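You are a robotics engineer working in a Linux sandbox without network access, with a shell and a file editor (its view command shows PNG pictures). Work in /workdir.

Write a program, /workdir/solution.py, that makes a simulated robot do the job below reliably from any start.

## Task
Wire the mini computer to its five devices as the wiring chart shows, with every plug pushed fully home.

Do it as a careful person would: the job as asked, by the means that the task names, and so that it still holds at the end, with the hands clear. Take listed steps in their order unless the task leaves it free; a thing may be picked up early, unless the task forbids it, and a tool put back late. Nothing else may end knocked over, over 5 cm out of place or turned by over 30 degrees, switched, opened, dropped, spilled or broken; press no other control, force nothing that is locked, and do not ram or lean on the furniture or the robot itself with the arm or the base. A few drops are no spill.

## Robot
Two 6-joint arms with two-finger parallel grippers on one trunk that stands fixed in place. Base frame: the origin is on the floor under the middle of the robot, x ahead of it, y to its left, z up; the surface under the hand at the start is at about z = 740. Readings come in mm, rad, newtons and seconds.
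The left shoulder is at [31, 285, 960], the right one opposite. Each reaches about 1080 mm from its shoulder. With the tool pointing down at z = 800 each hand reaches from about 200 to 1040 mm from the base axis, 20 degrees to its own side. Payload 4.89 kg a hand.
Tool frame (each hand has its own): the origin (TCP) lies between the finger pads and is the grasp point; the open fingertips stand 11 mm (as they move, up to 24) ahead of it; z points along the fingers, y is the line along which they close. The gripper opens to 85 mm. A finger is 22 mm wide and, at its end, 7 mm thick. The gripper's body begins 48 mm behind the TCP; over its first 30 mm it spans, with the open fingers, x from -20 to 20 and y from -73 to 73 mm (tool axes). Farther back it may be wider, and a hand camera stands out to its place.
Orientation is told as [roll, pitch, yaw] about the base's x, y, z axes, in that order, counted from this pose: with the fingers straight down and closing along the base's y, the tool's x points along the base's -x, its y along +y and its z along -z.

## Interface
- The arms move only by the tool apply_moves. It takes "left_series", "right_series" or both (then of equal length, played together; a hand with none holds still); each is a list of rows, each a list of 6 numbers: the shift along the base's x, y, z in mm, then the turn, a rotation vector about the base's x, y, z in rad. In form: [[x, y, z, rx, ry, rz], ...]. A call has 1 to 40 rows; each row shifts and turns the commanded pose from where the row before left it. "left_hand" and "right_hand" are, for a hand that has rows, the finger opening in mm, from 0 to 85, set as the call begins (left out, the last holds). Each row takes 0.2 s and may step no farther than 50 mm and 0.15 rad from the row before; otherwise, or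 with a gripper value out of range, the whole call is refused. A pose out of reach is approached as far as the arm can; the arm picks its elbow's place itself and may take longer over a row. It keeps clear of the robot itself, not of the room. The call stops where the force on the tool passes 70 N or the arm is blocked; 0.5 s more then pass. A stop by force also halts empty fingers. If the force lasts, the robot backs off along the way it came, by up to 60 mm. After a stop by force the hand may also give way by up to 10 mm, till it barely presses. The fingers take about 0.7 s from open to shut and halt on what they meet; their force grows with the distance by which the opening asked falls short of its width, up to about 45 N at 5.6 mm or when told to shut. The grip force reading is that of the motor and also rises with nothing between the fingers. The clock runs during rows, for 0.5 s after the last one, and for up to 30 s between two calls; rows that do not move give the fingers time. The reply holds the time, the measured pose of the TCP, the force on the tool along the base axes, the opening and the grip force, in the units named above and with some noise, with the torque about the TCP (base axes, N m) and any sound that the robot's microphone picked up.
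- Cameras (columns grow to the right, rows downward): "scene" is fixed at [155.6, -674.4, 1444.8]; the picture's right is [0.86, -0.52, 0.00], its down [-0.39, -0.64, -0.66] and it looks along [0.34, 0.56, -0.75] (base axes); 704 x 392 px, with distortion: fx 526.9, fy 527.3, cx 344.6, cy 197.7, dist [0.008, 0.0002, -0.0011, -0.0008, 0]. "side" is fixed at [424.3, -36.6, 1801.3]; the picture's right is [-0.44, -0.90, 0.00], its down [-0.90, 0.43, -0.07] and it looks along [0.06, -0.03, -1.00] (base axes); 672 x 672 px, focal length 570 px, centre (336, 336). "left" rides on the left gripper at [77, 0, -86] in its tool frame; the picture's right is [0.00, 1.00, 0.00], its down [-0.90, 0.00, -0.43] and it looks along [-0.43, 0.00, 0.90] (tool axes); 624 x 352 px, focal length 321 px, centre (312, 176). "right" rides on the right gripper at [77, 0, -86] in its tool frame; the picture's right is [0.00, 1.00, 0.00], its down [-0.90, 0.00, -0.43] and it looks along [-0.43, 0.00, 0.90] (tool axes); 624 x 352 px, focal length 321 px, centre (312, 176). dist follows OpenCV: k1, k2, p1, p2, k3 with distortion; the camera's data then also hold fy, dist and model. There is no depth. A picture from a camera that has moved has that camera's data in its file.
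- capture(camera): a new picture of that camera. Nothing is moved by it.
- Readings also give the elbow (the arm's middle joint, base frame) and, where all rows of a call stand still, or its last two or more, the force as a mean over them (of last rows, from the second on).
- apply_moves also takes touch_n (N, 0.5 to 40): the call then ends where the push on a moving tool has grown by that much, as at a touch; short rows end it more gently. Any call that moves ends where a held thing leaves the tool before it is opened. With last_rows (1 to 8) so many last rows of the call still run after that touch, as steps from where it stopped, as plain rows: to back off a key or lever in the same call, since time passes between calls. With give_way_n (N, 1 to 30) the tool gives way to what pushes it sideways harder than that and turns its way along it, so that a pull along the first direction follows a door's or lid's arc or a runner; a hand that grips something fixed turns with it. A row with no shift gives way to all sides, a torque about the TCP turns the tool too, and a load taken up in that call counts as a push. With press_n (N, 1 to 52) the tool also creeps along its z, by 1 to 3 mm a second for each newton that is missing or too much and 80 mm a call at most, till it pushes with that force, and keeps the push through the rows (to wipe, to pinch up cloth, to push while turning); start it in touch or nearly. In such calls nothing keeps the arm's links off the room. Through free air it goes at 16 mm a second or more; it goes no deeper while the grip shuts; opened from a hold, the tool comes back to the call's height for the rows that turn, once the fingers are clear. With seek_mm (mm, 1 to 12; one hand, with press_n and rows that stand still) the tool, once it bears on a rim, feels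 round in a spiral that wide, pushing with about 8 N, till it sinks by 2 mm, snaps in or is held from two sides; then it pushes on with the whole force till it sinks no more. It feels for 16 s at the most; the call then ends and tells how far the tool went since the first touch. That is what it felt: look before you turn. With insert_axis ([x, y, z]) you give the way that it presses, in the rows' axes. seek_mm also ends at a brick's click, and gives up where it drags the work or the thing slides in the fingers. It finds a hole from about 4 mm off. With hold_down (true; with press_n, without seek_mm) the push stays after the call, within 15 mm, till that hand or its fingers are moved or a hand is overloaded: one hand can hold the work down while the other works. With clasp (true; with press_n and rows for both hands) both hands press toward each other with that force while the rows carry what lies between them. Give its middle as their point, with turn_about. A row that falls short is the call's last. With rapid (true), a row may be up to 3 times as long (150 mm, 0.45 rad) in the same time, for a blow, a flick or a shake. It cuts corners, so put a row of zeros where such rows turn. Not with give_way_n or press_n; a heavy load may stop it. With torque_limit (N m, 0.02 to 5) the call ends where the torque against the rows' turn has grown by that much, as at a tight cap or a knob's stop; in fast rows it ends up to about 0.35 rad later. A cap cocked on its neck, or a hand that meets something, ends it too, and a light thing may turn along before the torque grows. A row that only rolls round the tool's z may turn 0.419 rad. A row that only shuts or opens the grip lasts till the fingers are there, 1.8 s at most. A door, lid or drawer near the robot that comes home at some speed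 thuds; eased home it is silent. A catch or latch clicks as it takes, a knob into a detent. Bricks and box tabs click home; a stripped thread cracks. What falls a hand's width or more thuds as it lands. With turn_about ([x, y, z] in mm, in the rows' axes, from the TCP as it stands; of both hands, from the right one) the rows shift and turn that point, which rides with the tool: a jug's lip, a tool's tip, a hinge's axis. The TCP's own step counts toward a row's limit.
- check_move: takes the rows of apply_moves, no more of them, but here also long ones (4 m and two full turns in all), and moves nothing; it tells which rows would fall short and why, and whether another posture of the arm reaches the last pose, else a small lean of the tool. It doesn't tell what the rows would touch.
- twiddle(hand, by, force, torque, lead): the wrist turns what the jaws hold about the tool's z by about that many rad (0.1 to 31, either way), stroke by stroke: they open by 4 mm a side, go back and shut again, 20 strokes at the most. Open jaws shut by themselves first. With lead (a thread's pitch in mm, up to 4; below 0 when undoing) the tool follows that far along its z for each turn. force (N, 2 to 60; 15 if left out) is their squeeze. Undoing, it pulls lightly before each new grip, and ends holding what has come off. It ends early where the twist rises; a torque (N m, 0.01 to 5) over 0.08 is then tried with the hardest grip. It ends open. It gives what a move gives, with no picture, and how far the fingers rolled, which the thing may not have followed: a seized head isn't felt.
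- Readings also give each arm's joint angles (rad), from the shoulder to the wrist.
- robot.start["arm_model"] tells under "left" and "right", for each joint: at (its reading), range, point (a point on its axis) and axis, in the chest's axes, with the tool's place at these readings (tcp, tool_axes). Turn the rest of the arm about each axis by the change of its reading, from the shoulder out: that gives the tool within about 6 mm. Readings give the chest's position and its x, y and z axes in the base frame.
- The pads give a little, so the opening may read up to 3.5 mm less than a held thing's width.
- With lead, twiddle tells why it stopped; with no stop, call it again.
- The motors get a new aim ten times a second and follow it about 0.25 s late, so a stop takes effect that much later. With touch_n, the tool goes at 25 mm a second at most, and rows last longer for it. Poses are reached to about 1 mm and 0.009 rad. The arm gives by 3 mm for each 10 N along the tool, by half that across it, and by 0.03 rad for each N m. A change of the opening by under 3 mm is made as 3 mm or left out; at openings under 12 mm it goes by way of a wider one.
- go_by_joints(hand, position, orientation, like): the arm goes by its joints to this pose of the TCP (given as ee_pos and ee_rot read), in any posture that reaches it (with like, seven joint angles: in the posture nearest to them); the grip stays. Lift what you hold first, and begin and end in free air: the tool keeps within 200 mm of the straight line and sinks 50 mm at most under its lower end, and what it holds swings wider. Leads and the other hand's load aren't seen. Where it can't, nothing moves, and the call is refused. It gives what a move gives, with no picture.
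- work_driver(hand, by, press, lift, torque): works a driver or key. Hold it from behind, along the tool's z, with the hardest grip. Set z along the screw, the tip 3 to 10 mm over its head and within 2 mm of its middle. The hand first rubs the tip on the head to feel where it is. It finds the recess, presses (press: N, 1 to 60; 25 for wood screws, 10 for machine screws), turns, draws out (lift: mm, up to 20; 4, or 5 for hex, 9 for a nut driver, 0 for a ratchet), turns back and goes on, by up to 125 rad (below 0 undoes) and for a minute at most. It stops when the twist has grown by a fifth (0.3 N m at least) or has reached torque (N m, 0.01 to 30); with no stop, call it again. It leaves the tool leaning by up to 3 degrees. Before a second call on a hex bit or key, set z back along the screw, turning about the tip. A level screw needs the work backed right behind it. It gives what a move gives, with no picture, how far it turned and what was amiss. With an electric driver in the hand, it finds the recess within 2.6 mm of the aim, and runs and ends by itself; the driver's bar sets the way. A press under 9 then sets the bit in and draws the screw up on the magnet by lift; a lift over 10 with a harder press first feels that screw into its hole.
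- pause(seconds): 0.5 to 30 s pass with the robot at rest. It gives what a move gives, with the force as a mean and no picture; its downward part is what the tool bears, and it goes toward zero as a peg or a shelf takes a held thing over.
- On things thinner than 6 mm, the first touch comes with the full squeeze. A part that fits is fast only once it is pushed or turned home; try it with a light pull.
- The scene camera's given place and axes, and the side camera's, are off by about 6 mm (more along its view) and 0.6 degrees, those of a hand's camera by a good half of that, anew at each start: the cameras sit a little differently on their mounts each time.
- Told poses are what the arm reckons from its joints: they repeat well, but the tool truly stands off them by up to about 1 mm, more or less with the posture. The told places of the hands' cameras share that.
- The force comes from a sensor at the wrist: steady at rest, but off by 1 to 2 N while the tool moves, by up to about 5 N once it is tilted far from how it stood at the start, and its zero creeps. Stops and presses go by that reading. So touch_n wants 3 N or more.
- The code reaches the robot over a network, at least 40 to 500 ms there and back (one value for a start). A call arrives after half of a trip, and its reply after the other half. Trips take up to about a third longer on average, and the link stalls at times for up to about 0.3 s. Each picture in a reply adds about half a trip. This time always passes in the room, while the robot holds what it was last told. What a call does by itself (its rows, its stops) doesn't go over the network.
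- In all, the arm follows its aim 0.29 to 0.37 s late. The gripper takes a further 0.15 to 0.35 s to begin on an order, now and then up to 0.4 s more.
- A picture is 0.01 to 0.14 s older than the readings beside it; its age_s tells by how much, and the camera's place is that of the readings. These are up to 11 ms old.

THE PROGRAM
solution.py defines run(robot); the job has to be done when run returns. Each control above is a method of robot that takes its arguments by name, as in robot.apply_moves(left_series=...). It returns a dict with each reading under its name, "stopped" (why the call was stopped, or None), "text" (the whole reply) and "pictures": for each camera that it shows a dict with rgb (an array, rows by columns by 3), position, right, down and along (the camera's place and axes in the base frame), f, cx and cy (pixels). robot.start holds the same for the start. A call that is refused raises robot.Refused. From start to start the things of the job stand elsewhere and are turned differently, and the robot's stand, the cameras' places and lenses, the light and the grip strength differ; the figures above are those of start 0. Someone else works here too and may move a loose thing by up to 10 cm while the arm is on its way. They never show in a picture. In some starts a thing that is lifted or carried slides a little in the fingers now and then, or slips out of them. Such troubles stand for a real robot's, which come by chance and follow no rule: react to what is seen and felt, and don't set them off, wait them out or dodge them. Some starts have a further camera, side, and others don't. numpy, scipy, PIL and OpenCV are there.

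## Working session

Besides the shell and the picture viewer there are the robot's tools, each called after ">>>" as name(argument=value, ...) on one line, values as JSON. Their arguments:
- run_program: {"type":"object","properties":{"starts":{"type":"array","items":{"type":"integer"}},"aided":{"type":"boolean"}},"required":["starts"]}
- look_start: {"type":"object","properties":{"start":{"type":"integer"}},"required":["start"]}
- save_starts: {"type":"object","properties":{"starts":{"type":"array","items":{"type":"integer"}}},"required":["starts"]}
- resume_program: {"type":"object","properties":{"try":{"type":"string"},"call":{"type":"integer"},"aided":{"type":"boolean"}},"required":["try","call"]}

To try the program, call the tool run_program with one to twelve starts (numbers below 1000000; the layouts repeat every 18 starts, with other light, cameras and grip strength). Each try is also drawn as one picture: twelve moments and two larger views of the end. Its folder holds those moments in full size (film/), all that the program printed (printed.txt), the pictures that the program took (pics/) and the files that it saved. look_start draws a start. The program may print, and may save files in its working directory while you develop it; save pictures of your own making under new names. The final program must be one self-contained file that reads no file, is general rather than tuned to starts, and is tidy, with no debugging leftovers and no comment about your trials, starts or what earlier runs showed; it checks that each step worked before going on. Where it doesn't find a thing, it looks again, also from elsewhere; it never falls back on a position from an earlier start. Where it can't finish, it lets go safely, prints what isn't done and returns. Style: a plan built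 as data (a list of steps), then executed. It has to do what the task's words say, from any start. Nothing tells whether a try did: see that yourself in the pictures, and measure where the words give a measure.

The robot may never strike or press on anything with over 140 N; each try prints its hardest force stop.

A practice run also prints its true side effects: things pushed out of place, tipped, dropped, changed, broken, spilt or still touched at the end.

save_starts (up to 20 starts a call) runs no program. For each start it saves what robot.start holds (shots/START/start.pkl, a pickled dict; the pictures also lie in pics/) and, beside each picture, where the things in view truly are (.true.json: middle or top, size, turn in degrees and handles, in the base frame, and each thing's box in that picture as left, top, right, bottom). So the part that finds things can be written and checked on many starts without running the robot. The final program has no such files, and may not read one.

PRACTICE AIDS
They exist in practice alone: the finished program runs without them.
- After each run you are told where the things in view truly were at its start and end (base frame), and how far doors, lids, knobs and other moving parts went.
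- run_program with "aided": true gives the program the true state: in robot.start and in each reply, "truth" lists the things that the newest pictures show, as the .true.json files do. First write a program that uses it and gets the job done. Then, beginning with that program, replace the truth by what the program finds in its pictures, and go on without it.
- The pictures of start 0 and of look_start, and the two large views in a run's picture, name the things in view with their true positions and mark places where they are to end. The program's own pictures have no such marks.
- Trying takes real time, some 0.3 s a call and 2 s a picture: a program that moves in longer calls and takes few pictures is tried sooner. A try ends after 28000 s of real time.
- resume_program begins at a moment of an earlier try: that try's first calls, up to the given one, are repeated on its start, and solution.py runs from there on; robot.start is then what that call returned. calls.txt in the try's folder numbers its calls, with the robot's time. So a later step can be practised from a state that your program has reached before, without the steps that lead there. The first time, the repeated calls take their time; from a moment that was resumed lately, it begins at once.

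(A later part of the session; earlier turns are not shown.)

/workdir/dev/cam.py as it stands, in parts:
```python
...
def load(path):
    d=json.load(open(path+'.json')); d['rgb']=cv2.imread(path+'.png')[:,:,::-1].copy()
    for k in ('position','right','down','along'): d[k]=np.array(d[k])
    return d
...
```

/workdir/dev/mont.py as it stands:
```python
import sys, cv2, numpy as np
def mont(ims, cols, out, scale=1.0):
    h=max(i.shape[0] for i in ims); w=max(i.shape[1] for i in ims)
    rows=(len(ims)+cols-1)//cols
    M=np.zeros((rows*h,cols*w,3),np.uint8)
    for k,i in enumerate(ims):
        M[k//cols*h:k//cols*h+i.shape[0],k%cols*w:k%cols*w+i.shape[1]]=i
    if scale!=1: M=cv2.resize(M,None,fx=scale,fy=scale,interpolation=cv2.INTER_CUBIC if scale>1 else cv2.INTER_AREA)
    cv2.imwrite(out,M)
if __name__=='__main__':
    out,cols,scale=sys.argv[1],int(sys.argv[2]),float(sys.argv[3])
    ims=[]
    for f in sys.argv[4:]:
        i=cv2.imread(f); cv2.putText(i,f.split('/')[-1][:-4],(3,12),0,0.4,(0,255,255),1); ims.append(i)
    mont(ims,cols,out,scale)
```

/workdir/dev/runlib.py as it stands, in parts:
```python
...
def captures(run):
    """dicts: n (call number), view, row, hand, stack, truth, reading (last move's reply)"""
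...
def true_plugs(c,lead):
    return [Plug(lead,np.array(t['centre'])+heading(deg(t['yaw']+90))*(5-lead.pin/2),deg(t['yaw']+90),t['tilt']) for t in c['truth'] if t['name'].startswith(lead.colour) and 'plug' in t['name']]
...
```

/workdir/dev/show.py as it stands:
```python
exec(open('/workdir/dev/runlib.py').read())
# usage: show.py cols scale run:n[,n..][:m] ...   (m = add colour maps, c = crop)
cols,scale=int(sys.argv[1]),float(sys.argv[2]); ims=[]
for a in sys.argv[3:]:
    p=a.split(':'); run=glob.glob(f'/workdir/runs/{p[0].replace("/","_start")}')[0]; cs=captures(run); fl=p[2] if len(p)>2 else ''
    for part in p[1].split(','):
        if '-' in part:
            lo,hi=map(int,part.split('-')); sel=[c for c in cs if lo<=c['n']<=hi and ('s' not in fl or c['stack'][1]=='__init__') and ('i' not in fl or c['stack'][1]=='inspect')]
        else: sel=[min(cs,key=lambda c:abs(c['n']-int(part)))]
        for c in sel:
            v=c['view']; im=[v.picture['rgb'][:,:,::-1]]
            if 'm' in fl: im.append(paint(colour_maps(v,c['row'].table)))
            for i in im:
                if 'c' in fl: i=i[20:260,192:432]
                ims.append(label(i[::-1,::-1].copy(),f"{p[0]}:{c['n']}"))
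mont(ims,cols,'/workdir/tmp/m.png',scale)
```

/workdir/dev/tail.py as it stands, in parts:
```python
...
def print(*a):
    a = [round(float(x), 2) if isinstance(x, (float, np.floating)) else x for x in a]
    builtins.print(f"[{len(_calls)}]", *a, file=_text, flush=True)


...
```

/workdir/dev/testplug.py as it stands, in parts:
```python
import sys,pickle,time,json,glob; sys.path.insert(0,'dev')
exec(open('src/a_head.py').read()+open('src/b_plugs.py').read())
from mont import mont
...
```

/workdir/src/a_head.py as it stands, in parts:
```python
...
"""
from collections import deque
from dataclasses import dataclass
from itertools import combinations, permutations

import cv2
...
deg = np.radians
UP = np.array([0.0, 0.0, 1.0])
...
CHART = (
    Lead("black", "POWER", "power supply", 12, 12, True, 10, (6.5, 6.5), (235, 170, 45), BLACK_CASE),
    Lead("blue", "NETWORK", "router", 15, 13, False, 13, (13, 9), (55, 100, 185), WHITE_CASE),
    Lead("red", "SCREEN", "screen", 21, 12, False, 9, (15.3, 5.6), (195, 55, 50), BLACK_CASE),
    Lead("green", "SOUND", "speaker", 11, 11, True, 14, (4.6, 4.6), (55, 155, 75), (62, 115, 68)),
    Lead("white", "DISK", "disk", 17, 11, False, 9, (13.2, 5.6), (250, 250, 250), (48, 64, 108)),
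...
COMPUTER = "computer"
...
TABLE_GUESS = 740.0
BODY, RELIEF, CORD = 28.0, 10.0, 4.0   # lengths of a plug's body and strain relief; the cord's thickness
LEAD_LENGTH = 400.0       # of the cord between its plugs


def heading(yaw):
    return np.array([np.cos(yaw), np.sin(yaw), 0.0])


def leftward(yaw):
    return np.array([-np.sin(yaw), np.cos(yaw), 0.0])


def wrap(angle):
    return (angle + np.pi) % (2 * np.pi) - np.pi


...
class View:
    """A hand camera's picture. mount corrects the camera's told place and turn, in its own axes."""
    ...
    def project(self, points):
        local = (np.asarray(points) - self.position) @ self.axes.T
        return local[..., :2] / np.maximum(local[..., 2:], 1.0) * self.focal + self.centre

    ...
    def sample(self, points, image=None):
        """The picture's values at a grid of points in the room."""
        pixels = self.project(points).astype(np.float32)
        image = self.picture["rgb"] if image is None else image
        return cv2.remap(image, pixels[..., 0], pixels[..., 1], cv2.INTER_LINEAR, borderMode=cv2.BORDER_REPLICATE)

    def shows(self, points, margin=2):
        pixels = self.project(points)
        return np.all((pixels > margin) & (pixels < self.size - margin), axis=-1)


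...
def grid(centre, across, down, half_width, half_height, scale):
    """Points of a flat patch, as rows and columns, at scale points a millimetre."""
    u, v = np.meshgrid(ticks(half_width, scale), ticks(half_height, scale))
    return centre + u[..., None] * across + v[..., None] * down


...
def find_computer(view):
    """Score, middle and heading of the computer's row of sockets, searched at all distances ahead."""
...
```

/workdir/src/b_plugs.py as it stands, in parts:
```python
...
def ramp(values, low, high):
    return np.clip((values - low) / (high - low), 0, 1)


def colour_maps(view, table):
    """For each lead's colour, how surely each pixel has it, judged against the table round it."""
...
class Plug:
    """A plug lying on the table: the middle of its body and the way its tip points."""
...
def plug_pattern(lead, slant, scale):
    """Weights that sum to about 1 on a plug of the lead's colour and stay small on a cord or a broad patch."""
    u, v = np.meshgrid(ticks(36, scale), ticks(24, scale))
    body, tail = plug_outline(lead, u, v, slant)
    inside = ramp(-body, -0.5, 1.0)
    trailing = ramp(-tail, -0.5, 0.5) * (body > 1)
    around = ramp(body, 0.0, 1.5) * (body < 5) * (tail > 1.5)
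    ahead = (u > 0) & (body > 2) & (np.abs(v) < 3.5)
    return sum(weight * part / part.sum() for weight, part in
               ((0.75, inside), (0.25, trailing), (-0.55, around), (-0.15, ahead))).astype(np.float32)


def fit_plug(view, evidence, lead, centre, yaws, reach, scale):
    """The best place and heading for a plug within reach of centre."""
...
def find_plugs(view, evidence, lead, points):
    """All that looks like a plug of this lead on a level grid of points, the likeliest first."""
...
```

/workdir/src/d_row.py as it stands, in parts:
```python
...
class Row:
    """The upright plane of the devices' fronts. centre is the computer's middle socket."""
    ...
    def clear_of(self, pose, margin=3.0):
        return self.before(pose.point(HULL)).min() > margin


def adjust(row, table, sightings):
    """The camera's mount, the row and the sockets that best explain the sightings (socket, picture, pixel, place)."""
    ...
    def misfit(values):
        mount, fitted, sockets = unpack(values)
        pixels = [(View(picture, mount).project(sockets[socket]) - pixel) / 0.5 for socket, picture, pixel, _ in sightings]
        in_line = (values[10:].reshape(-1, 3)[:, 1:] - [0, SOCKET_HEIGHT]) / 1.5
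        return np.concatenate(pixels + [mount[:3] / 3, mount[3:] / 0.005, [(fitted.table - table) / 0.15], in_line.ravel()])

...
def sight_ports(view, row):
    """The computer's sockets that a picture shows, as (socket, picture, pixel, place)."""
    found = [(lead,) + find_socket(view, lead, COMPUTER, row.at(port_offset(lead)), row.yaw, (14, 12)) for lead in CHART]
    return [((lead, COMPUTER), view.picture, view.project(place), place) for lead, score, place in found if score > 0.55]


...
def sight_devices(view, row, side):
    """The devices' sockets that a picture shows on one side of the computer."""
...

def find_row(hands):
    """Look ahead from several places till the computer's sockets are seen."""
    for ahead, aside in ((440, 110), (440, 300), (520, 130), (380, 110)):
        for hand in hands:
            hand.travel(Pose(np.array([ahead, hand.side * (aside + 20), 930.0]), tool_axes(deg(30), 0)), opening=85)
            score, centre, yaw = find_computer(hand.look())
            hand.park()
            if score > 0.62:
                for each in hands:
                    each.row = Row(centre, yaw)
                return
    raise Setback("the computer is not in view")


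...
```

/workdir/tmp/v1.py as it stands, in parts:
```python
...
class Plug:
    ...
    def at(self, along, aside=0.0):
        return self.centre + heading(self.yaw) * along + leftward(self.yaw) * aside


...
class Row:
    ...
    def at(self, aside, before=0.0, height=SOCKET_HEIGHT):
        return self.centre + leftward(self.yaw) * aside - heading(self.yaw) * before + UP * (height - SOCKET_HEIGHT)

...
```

View /workdir/tmp/m.png

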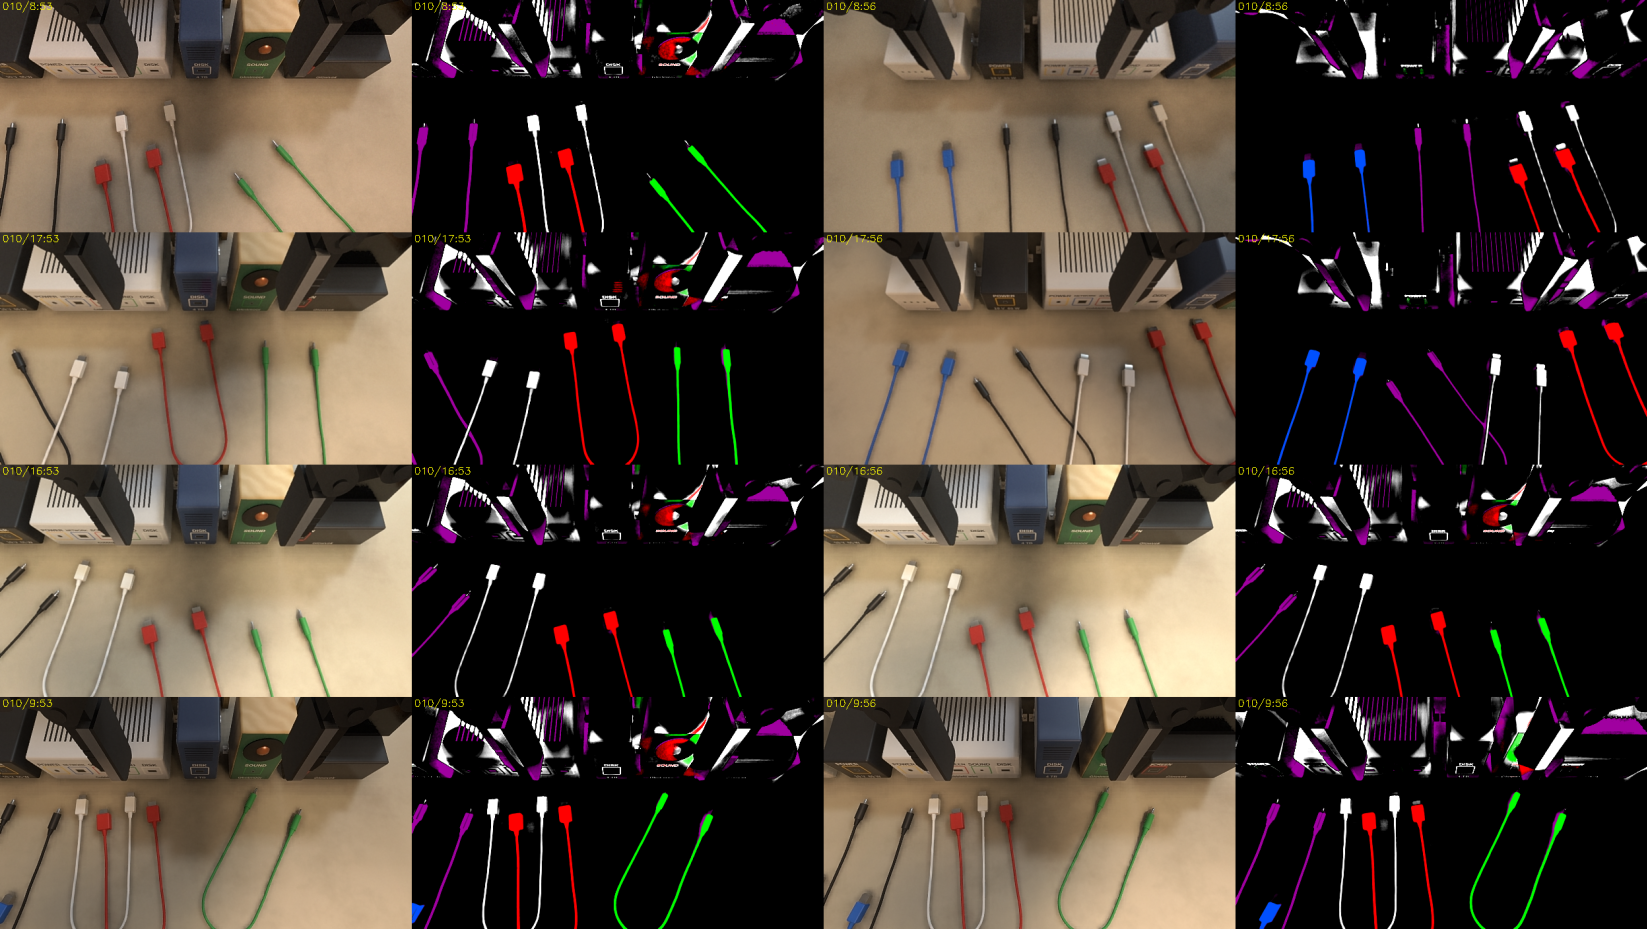

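```bash
cd /workdir && cat > tmp/st2.py <<'E'
import glob,re,collections
D=collections.defaultdict(list)
for f in sorted(glob.glob('runs/010_start*/log.txt')):
    col='';e=0
    for l in open(f):
        m=re.search(r'inspect <(\w+)',l)
        if m: col=m.group(1)
        m=re.search(r'true-believed \[\s*(\S+)',l)
        if m: e=float(m.group(1))
        m=re.search(r'touch (\S+) 14N (\S+) (\w+)',l)
        if m: D[col].append((round(float(m.group(1))+e,1),round(float(m.group(2))+e,1)))
for k,v in D.items(): print(k,' '.join(f'{a}>{b}' for a,b in sorted(v)))
E
python3 tmp/st2.py; python3 dev/show.py 2 1.1 010/16:9999:m 010/13:9999:m; python3 - <<'E'
exec(open('/workdir/dev/runlib.py').read())
for c in captures('/workdir/runs/010_start16')[-2:]: print(c['n'],c['hand'])
E
```

```text
black -0.5>-0.5 0.2>4.8 0.5>5.1 1.2>5.1 1.2>5.8 1.4>3.9 2.0>5.0 2.8>7.7 2.9>5.1 3.0>5.1 3.0>5.8 3.1>7.1 3.3>5.2 3.6>6.0 3.8>7.5 3.9>8.2 4.0>9.5 4.4>9.8
red -0.2>1.7 -0.0>3.2 -0.0>3.4 0.4>0.5 0.4>2.9 0.5>0.6 0.7>3.7 0.7>4.2 0.7>4.6 0.7>5.2 0.8>4.3 1.0>4.2 1.1>4.2 1.2>1.2 1.3>4.2 1.5>3.3 1.5>3.5 1.7>3.3 2.3>5.0
white -0.6>2.1 -0.1>3.9 0.0>3.5 0.2>5.0 0.5>1.8 0.5>4.1 0.6>0.6 0.7>0.7 0.7>4.2 0.7>4.3 0.7>4.5 0.8>4.2 0.9>5.3 1.2>3.8 1.2>4.1 1.3>3.5 1.4>3.5 1.4>4.3 1.5>2.5 1.6>3.4 1.6>3.7 1.6>4.6 1.7>4.3 1.8>4.3 2.3>4.4 2.6>7.3 2.6>7.8 3.0>5.3 3.1>8.4
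blue -0.6>-0.5 -0.1>-0.1 0.4>0.3 0.5>7.4 0.8>0.8 2.0>7.9 2.1>8.3 2.3>8.2 2.5>8.9 3.5>8.2 3.5>8.9 3.5>9.0 4.3>9.2 4.4>9.0 4.5>8.6 4.6>7.9 4.7>11.0 7.9>9.9
green -0.0>-0.2 0.1>-0.0 0.1>0.1 0.1>0.1 0.2>7.9 0.4>0.4 0.4>8.8 0.8>8.4 0.8>12.1 1.0>7.2 1.1>8.8 1.3>10.0 1.7>9.8 1.8>9.3 1.8>9.5 2.9>7.9 3.6>9.5 3.9>9.3 4.2>9.3 4.7>8.6 5.1>9.0 5.2>9.9 5.4>8.1 5.9>10.2 6.8>13.2 7.8>13.3
362 left
365 right
```

View /workdir/tmp/m.png

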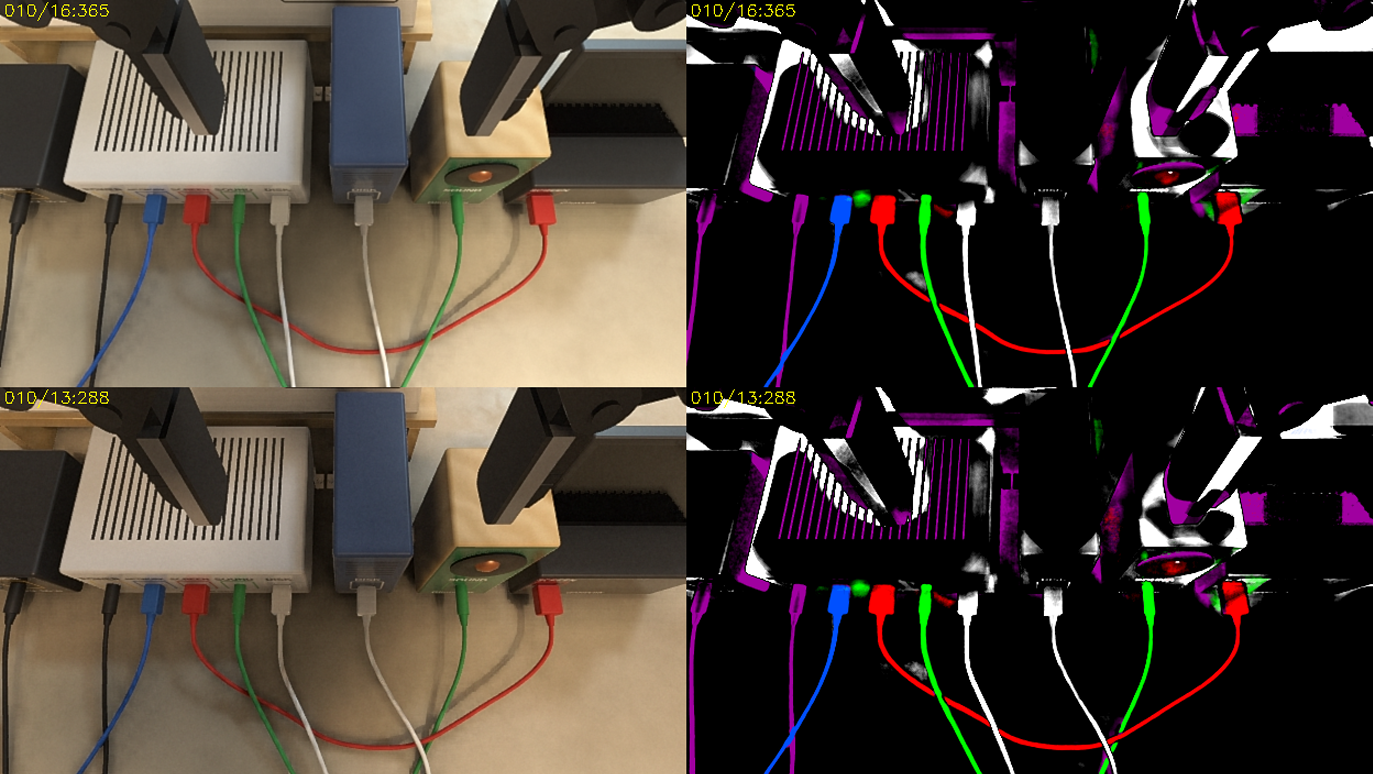

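```bash
cd /workdir && cat > tmp/scr.py <<'E'
exec(open('/workdir/dev/runlib.py').read())
ims=[]
cs=captures('runs/010_start16')
for c in [c for c in cs if c['hand']=='right' and c['stack'][1]=='measure'][-2:]+cs[-1:]:
    v=c['view'];row=c['row'];im=np.ascontiguousarray(v.picture['rgb'][:,:,::-1])
    for b,col in ((0,(0,255,255)),(-50,(0,255,0))):
      for hgt in (60,120,180):
        p=v.project(np.array([row.at(a,b,hgt) for a in (-450,-280)])).astype(int)
        cv2.line(im,tuple(p[0]),tuple(p[1]),col,1)
    ims.append(im[::-1,::-1].copy())
import json
j=json.load(open('shots/16/pics/000_scene.json')); i=cv2.imread('shots/16/pics/000_scene.png')
j['rgb']=i; v=View(j); row=cs[-1]['row']
for b,col in ((0,(0,255,255)),(-50,(0,255,0))):
    for hgt in (60,120,180,240):
        p=v.project(np.array([row.at(a,b,hgt) for a in (-450,-290)])).astype(int)
        cv2.line(i,tuple(p[0]),tuple(p[1]),col,1)
mont(ims[-1:]+[i],2,'tmp/m.png',1.1)
E
python3 tmp/scr.py
```

```text
(no output)
```

View /workdir/tmp/m.png

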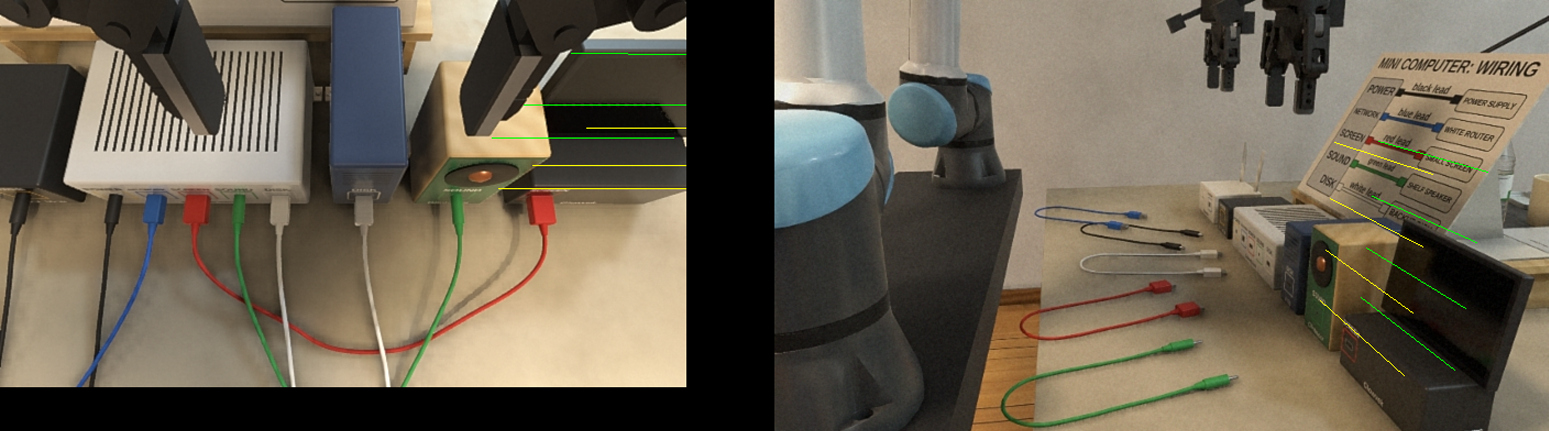

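```bash
cd /workdir && cp -r src src_v2 && python3 - <<'E'
import re
p='src/a_head.py'; s=open(p).read()
s=s.replace("""from collections import deque
from dataclasses import dataclass
from itertools import combinations, permutations
""","""from dataclasses import dataclass
""")
s=s.replace("LEAD_LENGTH = 400.0       # of the cord between its plugs\n","")
open(p,'w').write(s)

p='src/b_plugs.py'; s=open(p).read()
s=s.replace("""    around = ramp(body, 0.0, 1.5) * (body < 5) * (tail > 1.5)
    ahead = (u > 0) & (body > 2) & (np.abs(v) < 3.5)
""","""    pin = (u > 0) & (u < BODY / 2 + lead.pin + 2) & (np.abs(v) < lead.hole[0] / 2 + 1)   # shiny: it may have any colour
    around = ramp(body, 0.0, 1.5) * (body < 5) * (tail > 1.5) * ~pin
    ahead = (u > 0) & (body > 2) & (np.abs(v) < 3.5) & ~pin
""")
s+='''

def trace_cord(view, evidence, plug):
    """Places 6 mm apart along a plug's cord, each with the heading toward the plug, as far as it is seen."""
    place, yaw = plug.at(-BODY / 2 - RELIEF), plug.yaw
    turns, lengths = deg(np.arange(-24, 25, 3)), np.arange(2, 15)[:, None]
    course = []
    while len(course) < 20 and view.shows(place):
        rays = np.array([place - heading(yaw + turn) * lengths for turn in turns])
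        support = view.sample(rays, evidence).mean(axis=1) - 0.2 * np.abs(turns)
        if support.max() < 0.25:
            break
        yaw += turns[np.argmax(support)]
        place = place - 6 * heading(yaw)
        course.append((place, yaw))
    return course
'''
open(p,'w').write(s)
E
cat > src/c_hand.py <<'E'


# ---------------------------------------------------------------- moving a hand

FINGERS_DOWN = np.diag([-1.0, 1.0, -1.0])
CAMERA, SIGHT = np.array([77.0, 0.0, -86.0]), np.array([-0.43, 0.0, 0.903])   # in the tool's frame
TIP, FINGER_WIDTH, FINGER_THICKNESS = 24.4, 22.0, 7.0   # TIP: how far nearly shut fingers reach beyond the TCP
HULL = np.array([(x, side * y, z) for side in (-1, 1) for x, y, z in (
    (-11, 20, TIP), (11, 20, TIP), (-19, 40, -25), (19, 40, -25), (-20, 73, -48), (20, 73, -48),
    (-38, 30, -85), (100, 25, -70))], float)
CRUISE = 100.0   # the TCP's height over the table at which the fingers clear all cords


class Setback(Exception):
    """A step did not work out this time."""


@dataclass
class Pose:
    position: np.ndarray
    axes: np.ndarray

    def moved(self, shift):
        return Pose(self.position + shift, self.axes)

    def at_height(self, z):
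        return self.moved(UP * (z - self.position[2]))

    def point(self, local):
        return self.position + np.asarray(local) @ self.axes.T

    def step_to(self, other):
        return np.append(other.position - self.position, Rotation.from_matrix(other.axes @ self.axes.T).as_rotvec())


def tool_axes(tilt, yaw):
    """The tool's axes with the fingers leaning ahead by tilt, along the heading yaw."""
    return Rotation.from_euler("yz", [-tilt, yaw]).as_matrix() @ FINGERS_DOWN


def viewing_pose(target, distance, tilt, yaw):
    axes = tool_axes(tilt, yaw)
    return Pose(target - axes @ (CAMERA + distance * SIGHT), axes)


def fingertip_pose(spot, tilt, yaw):
    """The pose with the middle of the fingertips over spot, and their lowest corner at its height."""
    axes = tool_axes(tilt, yaw)
    return Pose(spot + UP * FINGER_WIDTH / 2 * abs(np.sin(tilt)) - axes[:, 2] * TIP, axes)


class Hand:
    """One arm with its gripper and camera, and the row and sockets as this arm has measured them."""

    def __init__(self, robot, name):
        self.robot, self.name = robot, name
        self.side = 1 if name == "left" else -1
        self.reading = robot.start
        self.mount = np.zeros(6)
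        self.row = None
        self.sightings = []
        self.sockets = {}
        self.heard_snap = False

    @property
    def pose(self):
        turn = Rotation.from_euler("xyz", self.reading[f"{self.name}_ee_rot"]).as_matrix()
        return Pose(np.array(self.reading[f"{self.name}_ee_pos"], float), turn @ FINGERS_DOWN)

    @property
    def opening(self):
        return self.reading[f"{self.name}_opening"]

    @property
    def cruise(self):
        return (self.row.table if self.row else TABLE_GUESS) + CRUISE

    def look(self):
        return View(self.robot.capture(camera=self.name)["pictures"][self.name], self.mount)

    def steps(self, path):
        """Each move counts from the measured pose, so that errors don't add up."""
        return [start.step_to(end) for start, end in zip((self.pose,) + path, path)]

    def reaches(self, *path):
        rows = [step.tolist() for step in self.steps(path)]
        return "would fall short" not in self.robot.check_move(**{f"{self.name}_series": rows})["text"]

    def play(self, rows, opening=None, **options):
        if opening is not None:
            options[f"{self.name}_hand"] = float(opening)
        self.reading = self.robot.apply_moves(**{f"{self.name}_series": rows}, **options)
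        self.heard_snap |= "snap" in str(self.reading.get("heard"))
        return self.reading["stopped"]

    def move(self, *path, pace=40.0, opening=None, **options):
        """Go through the poses at pace mm a row; tells whether the last one was reached."""
        rows = []
        for step in self.steps(path):
            count = int(max(np.linalg.norm(step[:3]) / pace, np.linalg.norm(step[3:]) / 0.12)) + 1
            rows += [(step / count).tolist()] * count
        stopped = any(self.play(rows[first:first + 40], opening, **options) for first in range(0, len(rows), 40))
        miss = self.pose.step_to(path[-1])
        return not stopped and np.linalg.norm(miss[:3]) < 6 and np.linalg.norm(miss[3:]) < 0.06

    def travel(self, goal, opening=85):
        """Go to a pose in free air, crossing the table well above the leads."""
        ends = [pose.at_height(max(pose.position[2], self.cruise)) for pose in (self.pose, goal)]
        return self.move(*ends, goal, pace=32, opening=opening)

    def grip(self, opening):
        self.play([[0.0] * 6] * 4, opening)

    def press(self, force):
        """Push toward the devices with that force. The push lasts: ease it off by a press of 1 N."""
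        self.play([[0.0] * 6] * 7, press_n=force, insert_axis=heading(self.row.yaw).tolist())

    def let_go(self):
        """Open the fingers a little and draw them up from among the cords, without pulling at one."""
        for shift in (0, 10, -20, 10):
            if self.row is None or self.pose.position[2] > self.cruise - 6:
                return
            self.grip(min(max(self.opening, 8) + 9, 85))
            lifted = self.pose.moved(UP * 20 + leftward(self.row.yaw) * shift)
            self.move(lifted, lifted.at_height(self.cruise).moved(-heading(self.row.yaw) * 15), pace=10, touch_n=6)

    def park(self):
        pose = Pose(np.array([450.0, self.side * 600.0, 1030.0]), tool_axes(0, 0))
        if np.linalg.norm(pose.position - self.pose.position) > 10:
            self.travel(pose)
E
cat > src/c2_survey.py <<'E'


# ---------------------------------------------------------------- looking over the table

WIDE, CLOSE = 360.0, 250.0   # the camera's heights over the table


class Survey:
    """A look down at the leads from over a place on the table."""

    def __init__(self, hand, place, height):
        self.row = row = hand.row
        axes = tool_axes(deg(-12), row.yaw)
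        hand.travel(Pose(row.at(row.aside(place), max(row.before(place), 80), height) - axes @ CAMERA, axes))
        self.view = hand.look()
        self.maps = colour_maps(self.view, row.table)
        self.points = grid(row.at(row.aside(place), 175, CORD), heading(row.yaw), leftward(row.yaw), 165, 340, 1)

    def plugs(self, lead):
        points = self.points + UP * (lead.height / 2 - CORD)
        return [plug for plug in find_plugs(self.view, self.maps[lead.colour], lead, points) if plug.score > 0.5]

    def refit(self, lead, centre, yaw, reach, turn):
        evidence = self.maps[lead.colour]
        plug = fit_plug(self.view, evidence, lead, centre, yaw + np.linspace(-turn, turn, 13), reach, 1)
        return fit_plug(self.view, evidence, lead, plug.centre, plug.yaw + deg(np.arange(-3, 3.1, 0.5)), 2, 3)

    def course(self, plug):
        return trace_cord(self.view, self.maps[plug.lead.colour], plug)

    def things(self, but=None):
        """How surely each pixel shows a plug or a cord, leaving out one plug and its nearest stretch of cord."""
        maps = dict(self.maps)
        if but:
            lead = but.lead
            scale = self.view.focal[0] / (self.view.position[2] - but.centre[2])
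            keep = np.ones_like(maps[lead.colour])
            corners = [but.at(along, side * (lead.width / 2 + 3)) for along, side in
                       ((BODY / 2 + lead.pin + 2, 1), (BODY / 2 + lead.pin + 2, -1), (-BODY / 2 - 3, -1), (-BODY / 2 - 3, 1))]
            cord = [but.centre, but.at(-BODY / 2 - RELIEF)] + [place for place, _ in self.course(but)]
            cv2.fillConvexPoly(keep, np.rint(self.view.project(corners)).astype(np.int32), 0)
            cv2.polylines(keep, [np.rint(self.view.project(cord)).astype(np.int32)], False, 0, int(10 * scale))
            maps[lead.colour] = maps[lead.colour] * keep
        return np.maximum.reduce(list(maps.values()))

    def bare_spots(self, wanted, things):
        """Places with room for a plug, the roomiest and the nearest to wanted first."""
        taken = (self.view.sample(self.points, things) > 0.5) | ~self.view.shows(self.points)
        taken = cv2.dilate(taken.astype(np.uint8), np.ones((1, 45), np.uint8), borderValue=1)
        room = cv2.distanceTransform(1 - taken, cv2.DIST_L2, 3)[::8, ::8].ravel()
        spots = self.points[::8, ::8].reshape(-1, 3) - UP * CORD
        cost = np.linalg.norm(spots - wanted, axis=1) - 6 * np.minimum(room, 28)
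        return [spots[k] for k in np.argsort(cost) if room[k] > 14 and 45 < self.row.before(spots[k]) < 230]

    def crosses(self, things, start, end):
        """Whether anything lies on the straight way from start to end."""
        way = np.linspace(start, end, 100)[None] + UP * 2 * CORD
        return bool((self.view.sample(way, things) > 0.9).any())
E
python3 - <<'E'
p='/workdir/src/d_row.py'; s=open(p).read()
s=s.replace("mount[:3] / 3, mount[3:] / 0.005","mount[:3] / [3, 3, 6], mount[3:] / 0.005")
s=s.replace("row.yaw, (14, 12)) for lead in CHART]","row.yaw, (18, 20)) for lead in CHART]")
s=s[:s.index("def find_row(hands):")]
s+='''def find_row(job):
    """Look ahead from several places till the computer's sockets are seen."""
    for ahead, aside in ((440, 130), (440, 320), (520, 150), (380, 130)):
        for name in job.hands:
            hand = job.use(name)
            hand.travel(Pose(np.array([ahead, hand.side * aside, 930.0]), tool_axes(deg(30), 0)))
            score, centre, yaw = find_computer(hand.look())
            if score > 0.62:
                job.row = Row(centre, yaw)
                return
    raise Setback("the computer is not in view")


def feel_table(hand):
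    """The table's height, by a light touch on a bare spot."""
    row = hand.row
    survey = Survey(hand, row.at(hand.side * 100, 150), WIDE)
    for spot in survey.bare_spots(row.at(hand.side * 100, 70, 0), survey.things())[:60:20]:
        hand.travel(fingertip_pose(spot + UP * 20, 0, row.yaw), opening=8)
        touched = not hand.move(hand.pose.moved(-UP * 35), pace=1.5, touch_n=4)
        table = hand.pose.point([0, 0, TIP])[2]
        hand.move(hand.pose.at_height(hand.cruise))
        if touched:
            return table
    raise Setback("the table was not felt")


def calibrate(job, name):
    """Calibrate a hand's camera on the computer's sockets, seen from several sides, and on the table's height."""
    hand = job.use(name)
    hand.row = job.row
    pictures = []

    def settle(table):
        hand.sightings = [one for picture in pictures for one in sight_ports(View(picture, hand.mount), hand.row)]
        if len(hand.sightings) >= 6:
            hand.mount, hand.row, hand.sockets = adjust(hand.row, table, hand.sightings)

    for distance, tilt, turn in ((230, 25, 35), (210, 35, 0), (230, 25, -35), (240, 5, 0),
                                 (260, 30, 20), (260, 15, -20), (190, 20, 0), (280, 20, 0)):
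        hand.travel(viewing_pose(hand.row.centre, distance, deg(tilt), hand.row.yaw + deg(turn)))
        pictures.append(hand.look().picture)
        if len(pictures) >= 4:
            settle(hand.row.table)
            settle(hand.row.table)
            if len(hand.sightings) >= 16:
                break
    if len(hand.sightings) < 12:
        raise Setback("the computer's sockets are not seen well")
    settle(feel_table(hand))
    job.row = hand.row
    print(name, hand.mount, hand.row.centre, len(hand.sightings))  # DEV


def find_devices(job):
    """Look along the row on both sides of the computer till each device's socket has been seen twice."""
    seen = {name: [] for name in job.hands}
    for distance, tilt, offsets in ((215, 25, (150, 220, 290, 360)), (185, 35, (130, 190, 250, 310, 370, 430)),
                                    (250, 15, (170, 250, 330, 410, 490))):
        for name in reversed(job.hands):
            hand = job.use(name)
            for aside in offsets:
                hand.travel(viewing_pose(hand.row.at(hand.side * aside), distance, deg(tilt), hand.row.yaw))
                seen[name] += sight_devices(hand.look(), hand.row, hand.side)
            confirmed = [one for one in seen[name]
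                         if sum(other[0] == one[0] and np.linalg.norm(other[3] - one[3]) < 6 for other in seen[name]) > 1]
            hand.mount, hand.row, hand.sockets = adjust(hand.row, hand.row.table, hand.sightings + confirmed)
            print(name, hand.mount, hand.row.centre, {k[0]: v for k, v in hand.sockets.items() if k[1] != COMPUTER})  # DEV
        if all(job.server(lead) for lead in CHART):
            return
'''
open(p,'w').write(s)
E
cat > src/e_wire.py <<'E'


# ---------------------------------------------------------------- taking a plug

TILT = deg(15)       # of the fingers at a socket: it keeps the gripper's body off the devices
GAP = 3.5            # between each open finger and what it is to take
ON_BODY = BODY / 2 - 5 - FINGER_WIDTH / 2      # the fingers' places along a plug: 5 mm short of its front,
ON_RELIEF = -BODY / 2 - 1 - FINGER_WIDTH / 2   # or right behind its body


@dataclass
class Grip:
    """A way to take a lying lead: a spot on the table, the tool's heading and lean, and the width of what lies there."""
    spot: np.ndarray
    yaw: float
    tilt: float
    width: float

    @property
    def pose(self):
        return fingertip_pose(self.spot + UP * 0.8, self.tilt, self.yaw)

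    def possible(self, hand):
        return (abs(wrap(self.yaw - hand.row.yaw)) < deg(115) and hand.row.clear_of(self.pose)
                and hand.reaches(self.pose.at_height(hand.cruise), self.pose))

    def variants(self):
        """This grip, then others on the same spot for where it is out of reach."""
        return [self] + [Grip(self.spot, self.yaw + turn, deg(tilt), self.width)
                         for turn in (0, np.pi) for tilt in (0, -10, 10, -20, 25)]

    def clutter(self, survey, things):
        """A measure of what else would come between the fingers, or under them."""
        half = self.width / 2 + GAP
        points = grid(self.spot + UP * 2 * CORD, heading(self.yaw), leftward(self.yaw),
                      FINGER_WIDTH / 2 + 2, half + FINGER_THICKNESS + 1, 2)
        weight = np.where(np.abs((points - self.spot) @ leftward(self.yaw)) < half, 1.0, 0.4)
        return float((weight * (survey.view.sample(points, things) > 0.8)).sum() / 4)


@dataclass
class Hold:
    """A lead in the fingers: the tool's lean, its heading from the plug's, and the plug's front in the tool's frame."""
    lead: Lead
    tilt: float
    turn: float
    front: np.ndarray

    def pose(self, front, yaw):
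        axes = tool_axes(self.tilt, yaw + self.turn)
        return Pose(front - axes @ self.front, axes)


def grips(plug, course, table):
    """Ways to take the plug: by its body as it goes into a socket, by its strain relief, and along its cord."""
    places = [(plug.at(ON_BODY), plug.yaw, TILT, plug.lead.width), (plug.at(ON_RELIEF), plug.yaw, 0.0, 2 * CORD)]
    places += [(place, yaw, 0.0, CORD) for place, yaw in course[1:10:2]]
    return [Grip(np.append(place[:2], table), yaw, tilt, width) for place, yaw, tilt, width in places]


def inspect(hand, plug):
    """Look at the plug from close above and place it anew."""
    survey = Survey(hand, plug.at(-25), CLOSE)
    seen = survey.refit(plug.lead, plug.centre, plug.yaw, 16, deg(30))
    if seen.score < 0.5:
        raise Setback("the plug is not where it was")
    return seen, survey


def pick(hand, plug, grip, insist):
    """Lower the fingers round the lead and shut them. They stay open where they land on something, unless insist."""
    pose = grip.pose
    hand.travel(pose.moved(UP * 55), opening=grip.width + 2 * GAP)
    hand.move(pose, pace=4, touch_n=4)
    reached = pose.at_height(hand.pose.position[2])
    short = reached.position[2] - pose.position[2]
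    print("   short", short)  # DEV
    if short > (6 if insist else 2.2):
        raise Setback("something is in the fingers' way")
    hand.grip(0)
    print("   opening", hand.opening)  # DEV
    if hand.opening < 0.5:
        raise Setback("the fingers caught nothing")
    return Hold(plug.lead, grip.tilt, wrap(grip.yaw - plug.yaw), (plug.at(BODY / 2) - reached.position) @ pose.axes)


def carry(hand, goal, height):
    """Take the held plug to goal by way of that height; it ends early if the cord pulls or the plug slips out."""
    return hand.move(hand.pose.at_height(height), goal.at_height(height), goal, pace=10, touch_n=9)


def lay_ready(hand, hold, plug, survey):
    """Take the held plug to a bare spot near where it lay, pointing toward the devices, and let go of it."""
    row, lead = hand.row, hold.lead
    things = survey.things(but=plug)
    off = wrap(plug.yaw - row.yaw)
    yaw = row.yaw + (np.sign(off) * deg(80) if abs(hold.turn) > np.pi / 2 else off - np.clip(off, -1, 1) * 0.6)
    for spot in survey.bare_spots(plug.at(-25), things)[:200:4]:
        laid = Plug(lead, spot + UP * lead.height / 2, yaw, 1.0)
        goal = hold.pose(laid.at(BODY / 2), yaw)
        later = Grip(spot - heading(row.yaw) * 15, yaw, TILT, lead.width)
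        if row.clear_of(goal) and later.possible(hand):
            start, end = (np.append(pose.point([0, 0, TIP])[:2], row.table) for pose in (hand.pose, goal))
            lift = 50 if survey.crosses(things, start, end) or hand.pose.position[2] > goal.position[2] + 10 else 6
            print("   lay ready", laid, "lift", lift)  # DEV
            carry(hand, goal.moved(UP * 5), goal.position[2] + lift)
            break
    hand.move(hand.pose.at_height(hold.pose(plug.centre, yaw).position[2]), pace=3, touch_n=4)
    hand.let_go()


# ---------------------------------------------------------------- seating a plug

PROBES = [(0.0, 0.0)] + [(radius * np.cos(angle), radius * np.sin(angle)) for radius, count in ((1.3, 6), (2.5, 12))
                         for angle in np.linspace(0, 2 * np.pi, count, endpoint=False)]


def press_till_snap(hand, forces):
    for force in forces:
        if not hand.heard_snap:
            hand.press(force)
            print("   press", force, hand.pose.position[0], hand.heard_snap)  # DEV
    hand.press(1)


def insert(hand, hold, place):
    """Bring the held plug to the socket at place, feel for the hole and push. Tells whether the pin went in."""
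    row, lead = hand.row, hold.lead
    ahead = heading(row.yaw)

    def at_depth(depth, aside=0.0, up=0.0):
        return hold.pose(place + ahead * (depth - lead.pin) + leftward(row.yaw) * aside + UP * up, row.yaw)

    def depth():
        return lead.pin - row.before(hand.pose.point(hold.front))

    def check_hold():
        if hand.opening < lead.width - 3.5:
            raise Setback("the plug slipped out of the fingers")

    arrived = carry(hand, at_depth(-15), at_depth(-15).position[2] + 26)
    check_hold()
    if not arrived:
        return False
    hand.heard_snap = False
    hand.look()  # DEV
    back = -7.0
    for probe in PROBES:
        hand.move(at_depth(back), pace=4)
        hand.move(at_depth(back, *probe), at_depth(lead.pin + 3, *probe), pace=1.5, touch_n=4)
        touched = depth()
        hand.press(14)
        print("   probe", np.array(probe), touched, ">", depth(), hand.heard_snap)  # DEV
        check_hold()
        if hand.heard_snap or depth() > touched + 0.6:
            press_till_snap(hand, (28, 40))
            return True
        hand.press(1)
        back = min(touched - 4, -4)
    hand.look()  # DEV
    hand.move(at_depth(-20), pace=4)
    return False


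def seat_gap(hand, socket):
    """How far the plug in a socket stands off the device's front, by a look from above; None if none is in it."""
    row, lead, place = hand.row, socket[0], hand.sockets[socket]
    for aside in (0, 40):
        survey = Survey(hand, place + leftward(row.yaw) * aside, CLOSE)
        plug = survey.refit(lead, place - heading(row.yaw) * (BODY / 2 + 4), row.yaw, 8, deg(6))
        gap = row.before(plug.at(BODY / 2))
        print("   seat", socket, "gap", gap, "off", row.aside(plug.centre) - row.aside(place), "score", plug.score)  # DEV
        if plug.score > 0.4 and abs(row.aside(plug.centre) - row.aside(place)) < 4 and gap < lead.pin + 1:
            return gap
    return None


def push_home(hand, place, gap):
    """Take a plug that is part way in by its strain relief, and push it home by its back."""
    row = hand.row
    pose = fingertip_pose(place + heading(row.yaw) * (ON_RELIEF - BODY / 2 - gap - 2) - UP * 8, TILT, row.yaw)
    hand.travel(pose.moved(UP * 45), opening=2 * CORD + 2 * GAP)
    hand.heard_snap = False
    if hand.move(pose, pace=4, touch_n=6):
        hand.grip(0)
        if hand.opening > CORD / 2:
            press_till_snap(hand, (28, 50))
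    hand.let_go()
E
cat > src/f_plan.py <<'E'


# ---------------------------------------------------------------- the steps and the plan

HOME_GAP = 3.0   # a plug that looks farther off than this is not home


class Job:
    """The hands, and what is known of the work."""

    def __init__(self, robot):
        self.hands = {name: Hand(robot, name) for name in ("left", "right")}
        self.row = None
        self.filled = set()   # sockets, as (lead, device), with their plug in
        self.home = set()     # those of them where it is pushed home
        self.done = False

    def use(self, name):
        """That hand, with the other one out of its way."""
        for other in self.hands:
            if other != name:
                self.hands[other].park()
        return self.hands[name]

    def server(self, lead):
        """The name of the hand on whose side the lead's device stands."""
        return next((name for name, hand in self.hands.items() if (lead, lead.device) in hand.sockets), None)


def ends(lead):
    return [(lead, COMPUTER), (lead, lead.device)]


def confirm(job, hand, socket, snapped):
    """Look at a socket, push its plug home if that is in doubt, and note how it stands."""
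    gap = seat_gap(hand, socket)
    if gap is not None and (gap > HOME_GAP or not snapped):
        push_home(hand, hand.sockets[socket], gap)
        gap = seat_gap(hand, socket)
    job.filled.discard(socket)
    job.home.discard(socket)
    if gap is not None:
        job.filled.add(socket)
        if gap <= HOME_GAP:
            job.home.add(socket)


def choose_plug(job, hand, lead):
    """A loose plug of the lead, the socket that it is to go to, and the survey that shows it."""
    row = hand.row
    empty = sorted((socket for socket in ends(lead) if socket not in job.filled),
                   key=lambda socket: row.aside(hand.sockets[socket]))
    seated = [hand.sockets[socket] - heading(row.yaw) * BODY / 2 for socket in ends(lead) if socket in job.filled]
    middle = np.mean([row.aside(hand.sockets[socket]) for socket in ends(lead)])
    best = []
    for aside, before in ((0, 150), (150, 240), (-150, 240), (200, 110), (-200, 110)):
        survey = Survey(hand, row.at(middle + hand.side * aside, before), WIDE)
        project = survey.view.project
        plugs = [plug for plug in survey.plugs(lead)
                 if all(np.linalg.norm(project(plug.centre) - project(place)) > 16 for place in seated)][:len(empty)]
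        print("  survey", plugs)  # DEV
        if len(plugs) > len(best):
            best, shown = sorted(plugs, key=lambda plug: row.aside(plug.centre)), survey
        if len(best) == len(empty):
            break
    if not best:
        raise Setback("no loose plug is in view")
    # Left goes to left and right to right; first the plug that moves away from its mate.
    outward = [side * (row.aside(hand.sockets[empty[k]]) - row.aside(best[k].centre)) for k, side in ((0, -1), (-1, 1))]
    k = 0 if outward[0] > outward[1] else -1
    return best[k], empty[k], shown


def handle_plug(job, hand, lead, tried):
    """Seat one plug of the lead, or lay it where it can be taken. tried lists the grips used since the last success."""
    plug, socket, wide = choose_plug(job, hand, lead)
    plug, close = inspect(hand, plug)
    things = close.things(but=plug)
    choices = grips(plug, close.course(plug), hand.row.table)
    costs = [grip.clutter(close, things) + (20 + 4 * k + 12 * len(tried)) * (k > 0) + 35 * tried.count(k)
             for k, grip in enumerate(choices)]
    print("   inspect", plug, "clutter", [round(grip.clutter(close, things)) for grip in choices])  # DEV
    k, grip = next(((k, grip) for k in np.argsort(costs) for grip in choices[k].variants() if grip.possible(hand)), (0, None))
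    if grip is None:
        raise Setback("the plug lies out of reach")
    print("   grip", k, "tilt", np.degrees(grip.tilt), "turn", np.degrees(wrap(grip.yaw - plug.yaw)))  # DEV
    tried.append(k)
    hold = pick(hand, plug, grip, insist=len(tried) > 3)
    if grip is choices[0] and -1.5 < hand.opening - lead.width < 1.0 and insert(hand, hold, hand.sockets[socket]):
        snapped = hand.heard_snap
        hand.let_go()
        confirm(job, hand, socket, snapped)
        print("seated" if socket in job.home else "setback: not home", socket)  # DEV
        if socket in job.filled:
            tried.clear()
    else:
        lay_ready(hand, hold, plug, wide)


def connect(job, lead):
    """Put both plugs of a lead in."""
    if job.server(lead) is None or job.filled.issuperset(ends(lead)):
        return
    hand = job.use(job.server(lead))
    tried = []
    for _ in range(12):
        try:
            handle_plug(job, hand, lead, tried)
        except Setback as setback:
            print(f"{lead.colour} lead: {setback}")
            hand.let_go()
        if job.filled.issuperset(ends(lead)):
            return


def review(job):
    """Look at every socket: later work may have pulled at a plug."""
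    for lead in sorted(filter(job.server, CHART), key=job.server):
        for socket in ends(lead):
            confirm(job, job.use(job.server(lead)), socket, socket in job.home)
    job.done = len(job.home) == 2 * len(CHART)


# The screen's lead comes first: it spans the widest, so its cord stays near the devices and off the other plugs.
# The deep loops follow from the inside outward.
ORDER = [next(lead for lead in CHART if lead.port == port) for port in ("SCREEN", "DISK", "SOUND", "POWER", "NETWORK")]
PREPARATION = [(find_row,), (calibrate, "left"), (calibrate, "right"), (find_devices,)]
ROUND = [(connect, lead) for lead in ORDER] + [(review,)]
PLAN = PREPARATION + 3 * ROUND   # a later round only makes good what the review has found wanting


def run(robot):
    job = Job(robot)
    for action, *arguments in PLAN:
        try:
            action(job, *arguments)
        except (Setback, robot.Refused) as trouble:
            print(f"{action.__name__}: {trouble}")
            for hand in job.hands.values():
                hand.let_go()
            if (action, *arguments) in PREPARATION:
                break
        if job.done:
            break
    for hand in job.hands.values():
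        hand.let_go()
        hand.park()
    missing = [f"{lead.colour} lead at the {device}" for each in CHART for lead, device in ends(each)
               if (lead, device) not in job.home]
    print("Not done: " + ", ".join(missing) if missing else "All ten plugs are home.")
E
cat > dev/build.sh <<'E'
#!/bin/bash
cd /workdir
cat src/a_head.py src/b_plugs.py src/c_hand.py src/c2_survey.py src/d_row.py src/e_wire.py src/f_plan.py > solution.py
if [ "$1" = final ]; then sed -i '/# DEV$/d' solution.py; else cat dev/tail.py $1 >> solution.py; fi
python3 -m py_compile solution.py && wc -l solution.py
E
cat > tmp/sv.py <<'E'
exec(open('/workdir/dev/runlib.py').read())
from collections import defaultdict
E=defaultdict(list); S=defaultdict(list)
for run in sorted(glob.glob('runs/010_start*')):
    cs=[c for c in captures(run) if c['stack'][1]=='__init__' and c['n']>50]
    for c in cs[:2]+cs[2:-2:4]+cs[-2:]:
        v,row=c['view'],c['row']; M=colour_maps(v,row.table)
        for lead in CHART:
            for t in true_plugs(c,lead):
                if abs(row.aside(t.centre)-row.aside(v.position))>130 or not v.shows([t.at(-30),t.at(10)]).all(): continue
                seated=t.centre[2]>770
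                if 748<t.centre[2]<=770 or (seated and row.before(v.position)>120): continue
                t.centre[2]=row.table+(34 if seated else lead.height/2)
                p=fit_plug(v,M[lead.colour],lead,t.centre,t.yaw+deg(np.arange(-8,9,1.0)),8,2)
                d=p.centre-t.centre
                (S if seated else E)[lead.colour].append([d@heading(t.yaw),d@leftward(t.yaw),np.degrees(p.yaw-t.yaw),p.score,row.before(p.at(14))])
np.set_printoptions(precision=2)
for D in (E,S):
  for k,e in D.items():
    e=np.array(e);print(k,len(e),'mean',e.mean(0),'std',e.std(0),'min',e.min(0),'max',e.max(0))
  print()
E
python3 tmp/sv.py
```

```text
black 32 mean [ 0.79  0.19  0.31  0.84 87.69] std [ 0.99  0.91  0.68  0.06 40.72] min [-1.55 -1.24 -1.    0.65  8.32] max [  2.58   1.89   2.     0.92 157.56]
blue 23 mean [  0.65  -0.13   0.78   0.87 118.15] std [ 1.19  0.85  0.78  0.03 41.65] min [-1.45 -1.86 -1.    0.78 26.78] max [  3.79   1.86   2.     0.92 185.87]
red 59 mean [ 0.01 -0.06 -0.14  0.86 95.94] std [ 0.77  0.69  1.58  0.11 36.49] min [-2.09 -1.43 -8.    0.49 28.24] max [  1.52   1.13   3.     0.93 155.05]
green 26 mean [ -0.46  -0.22  -0.46   0.92 114.4 ] std [ 0.58  0.52  0.5   0.03 47.45] min [-2.   -1.51 -1.    0.84 31.39] max [  0.48   0.53   0.     0.96 178.13]
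white 27 mean [ 1.72 -0.64  0.3   0.8  58.47] std [ 1.96  1.19  1.72  0.07 22.33] min [-0.37 -2.74 -2.    0.66 30.76] max [  8.     1.97   4.     0.91 104.15]

black 18 mean [-0.81 -0.35  0.28  0.65  0.83] std [2.01 0.93 1.1  0.11 1.82] min [-5.82 -2.12 -1.    0.43 -0.99] max [2.33 1.35 3.   0.82 5.15]
blue 18 mean [ 0.05 -0.71 -0.83  0.81  0.19] std [0.99 1.28 2.79 0.04 0.63] min [-1.55 -3.02 -4.    0.75 -0.77] max [2.09 1.47 3.   0.87 1.28]
green 20 mean [ 0.62 -0.28  0.35  0.89 -0.85] std [1.15 0.85 0.79 0.03 1.15] min [-1.   -1.62 -1.    0.8  -2.39] max [2.54 1.13 2.   0.92 0.65]
white 22 mean [-4.51 -0.3   0.09  0.77  4.94] std [3.26 0.86 1.38 0.07 3.32] min [-8.01 -1.92 -5.    0.64 -0.36] max [0.16 1.11 3.   0.89 9.33]
```

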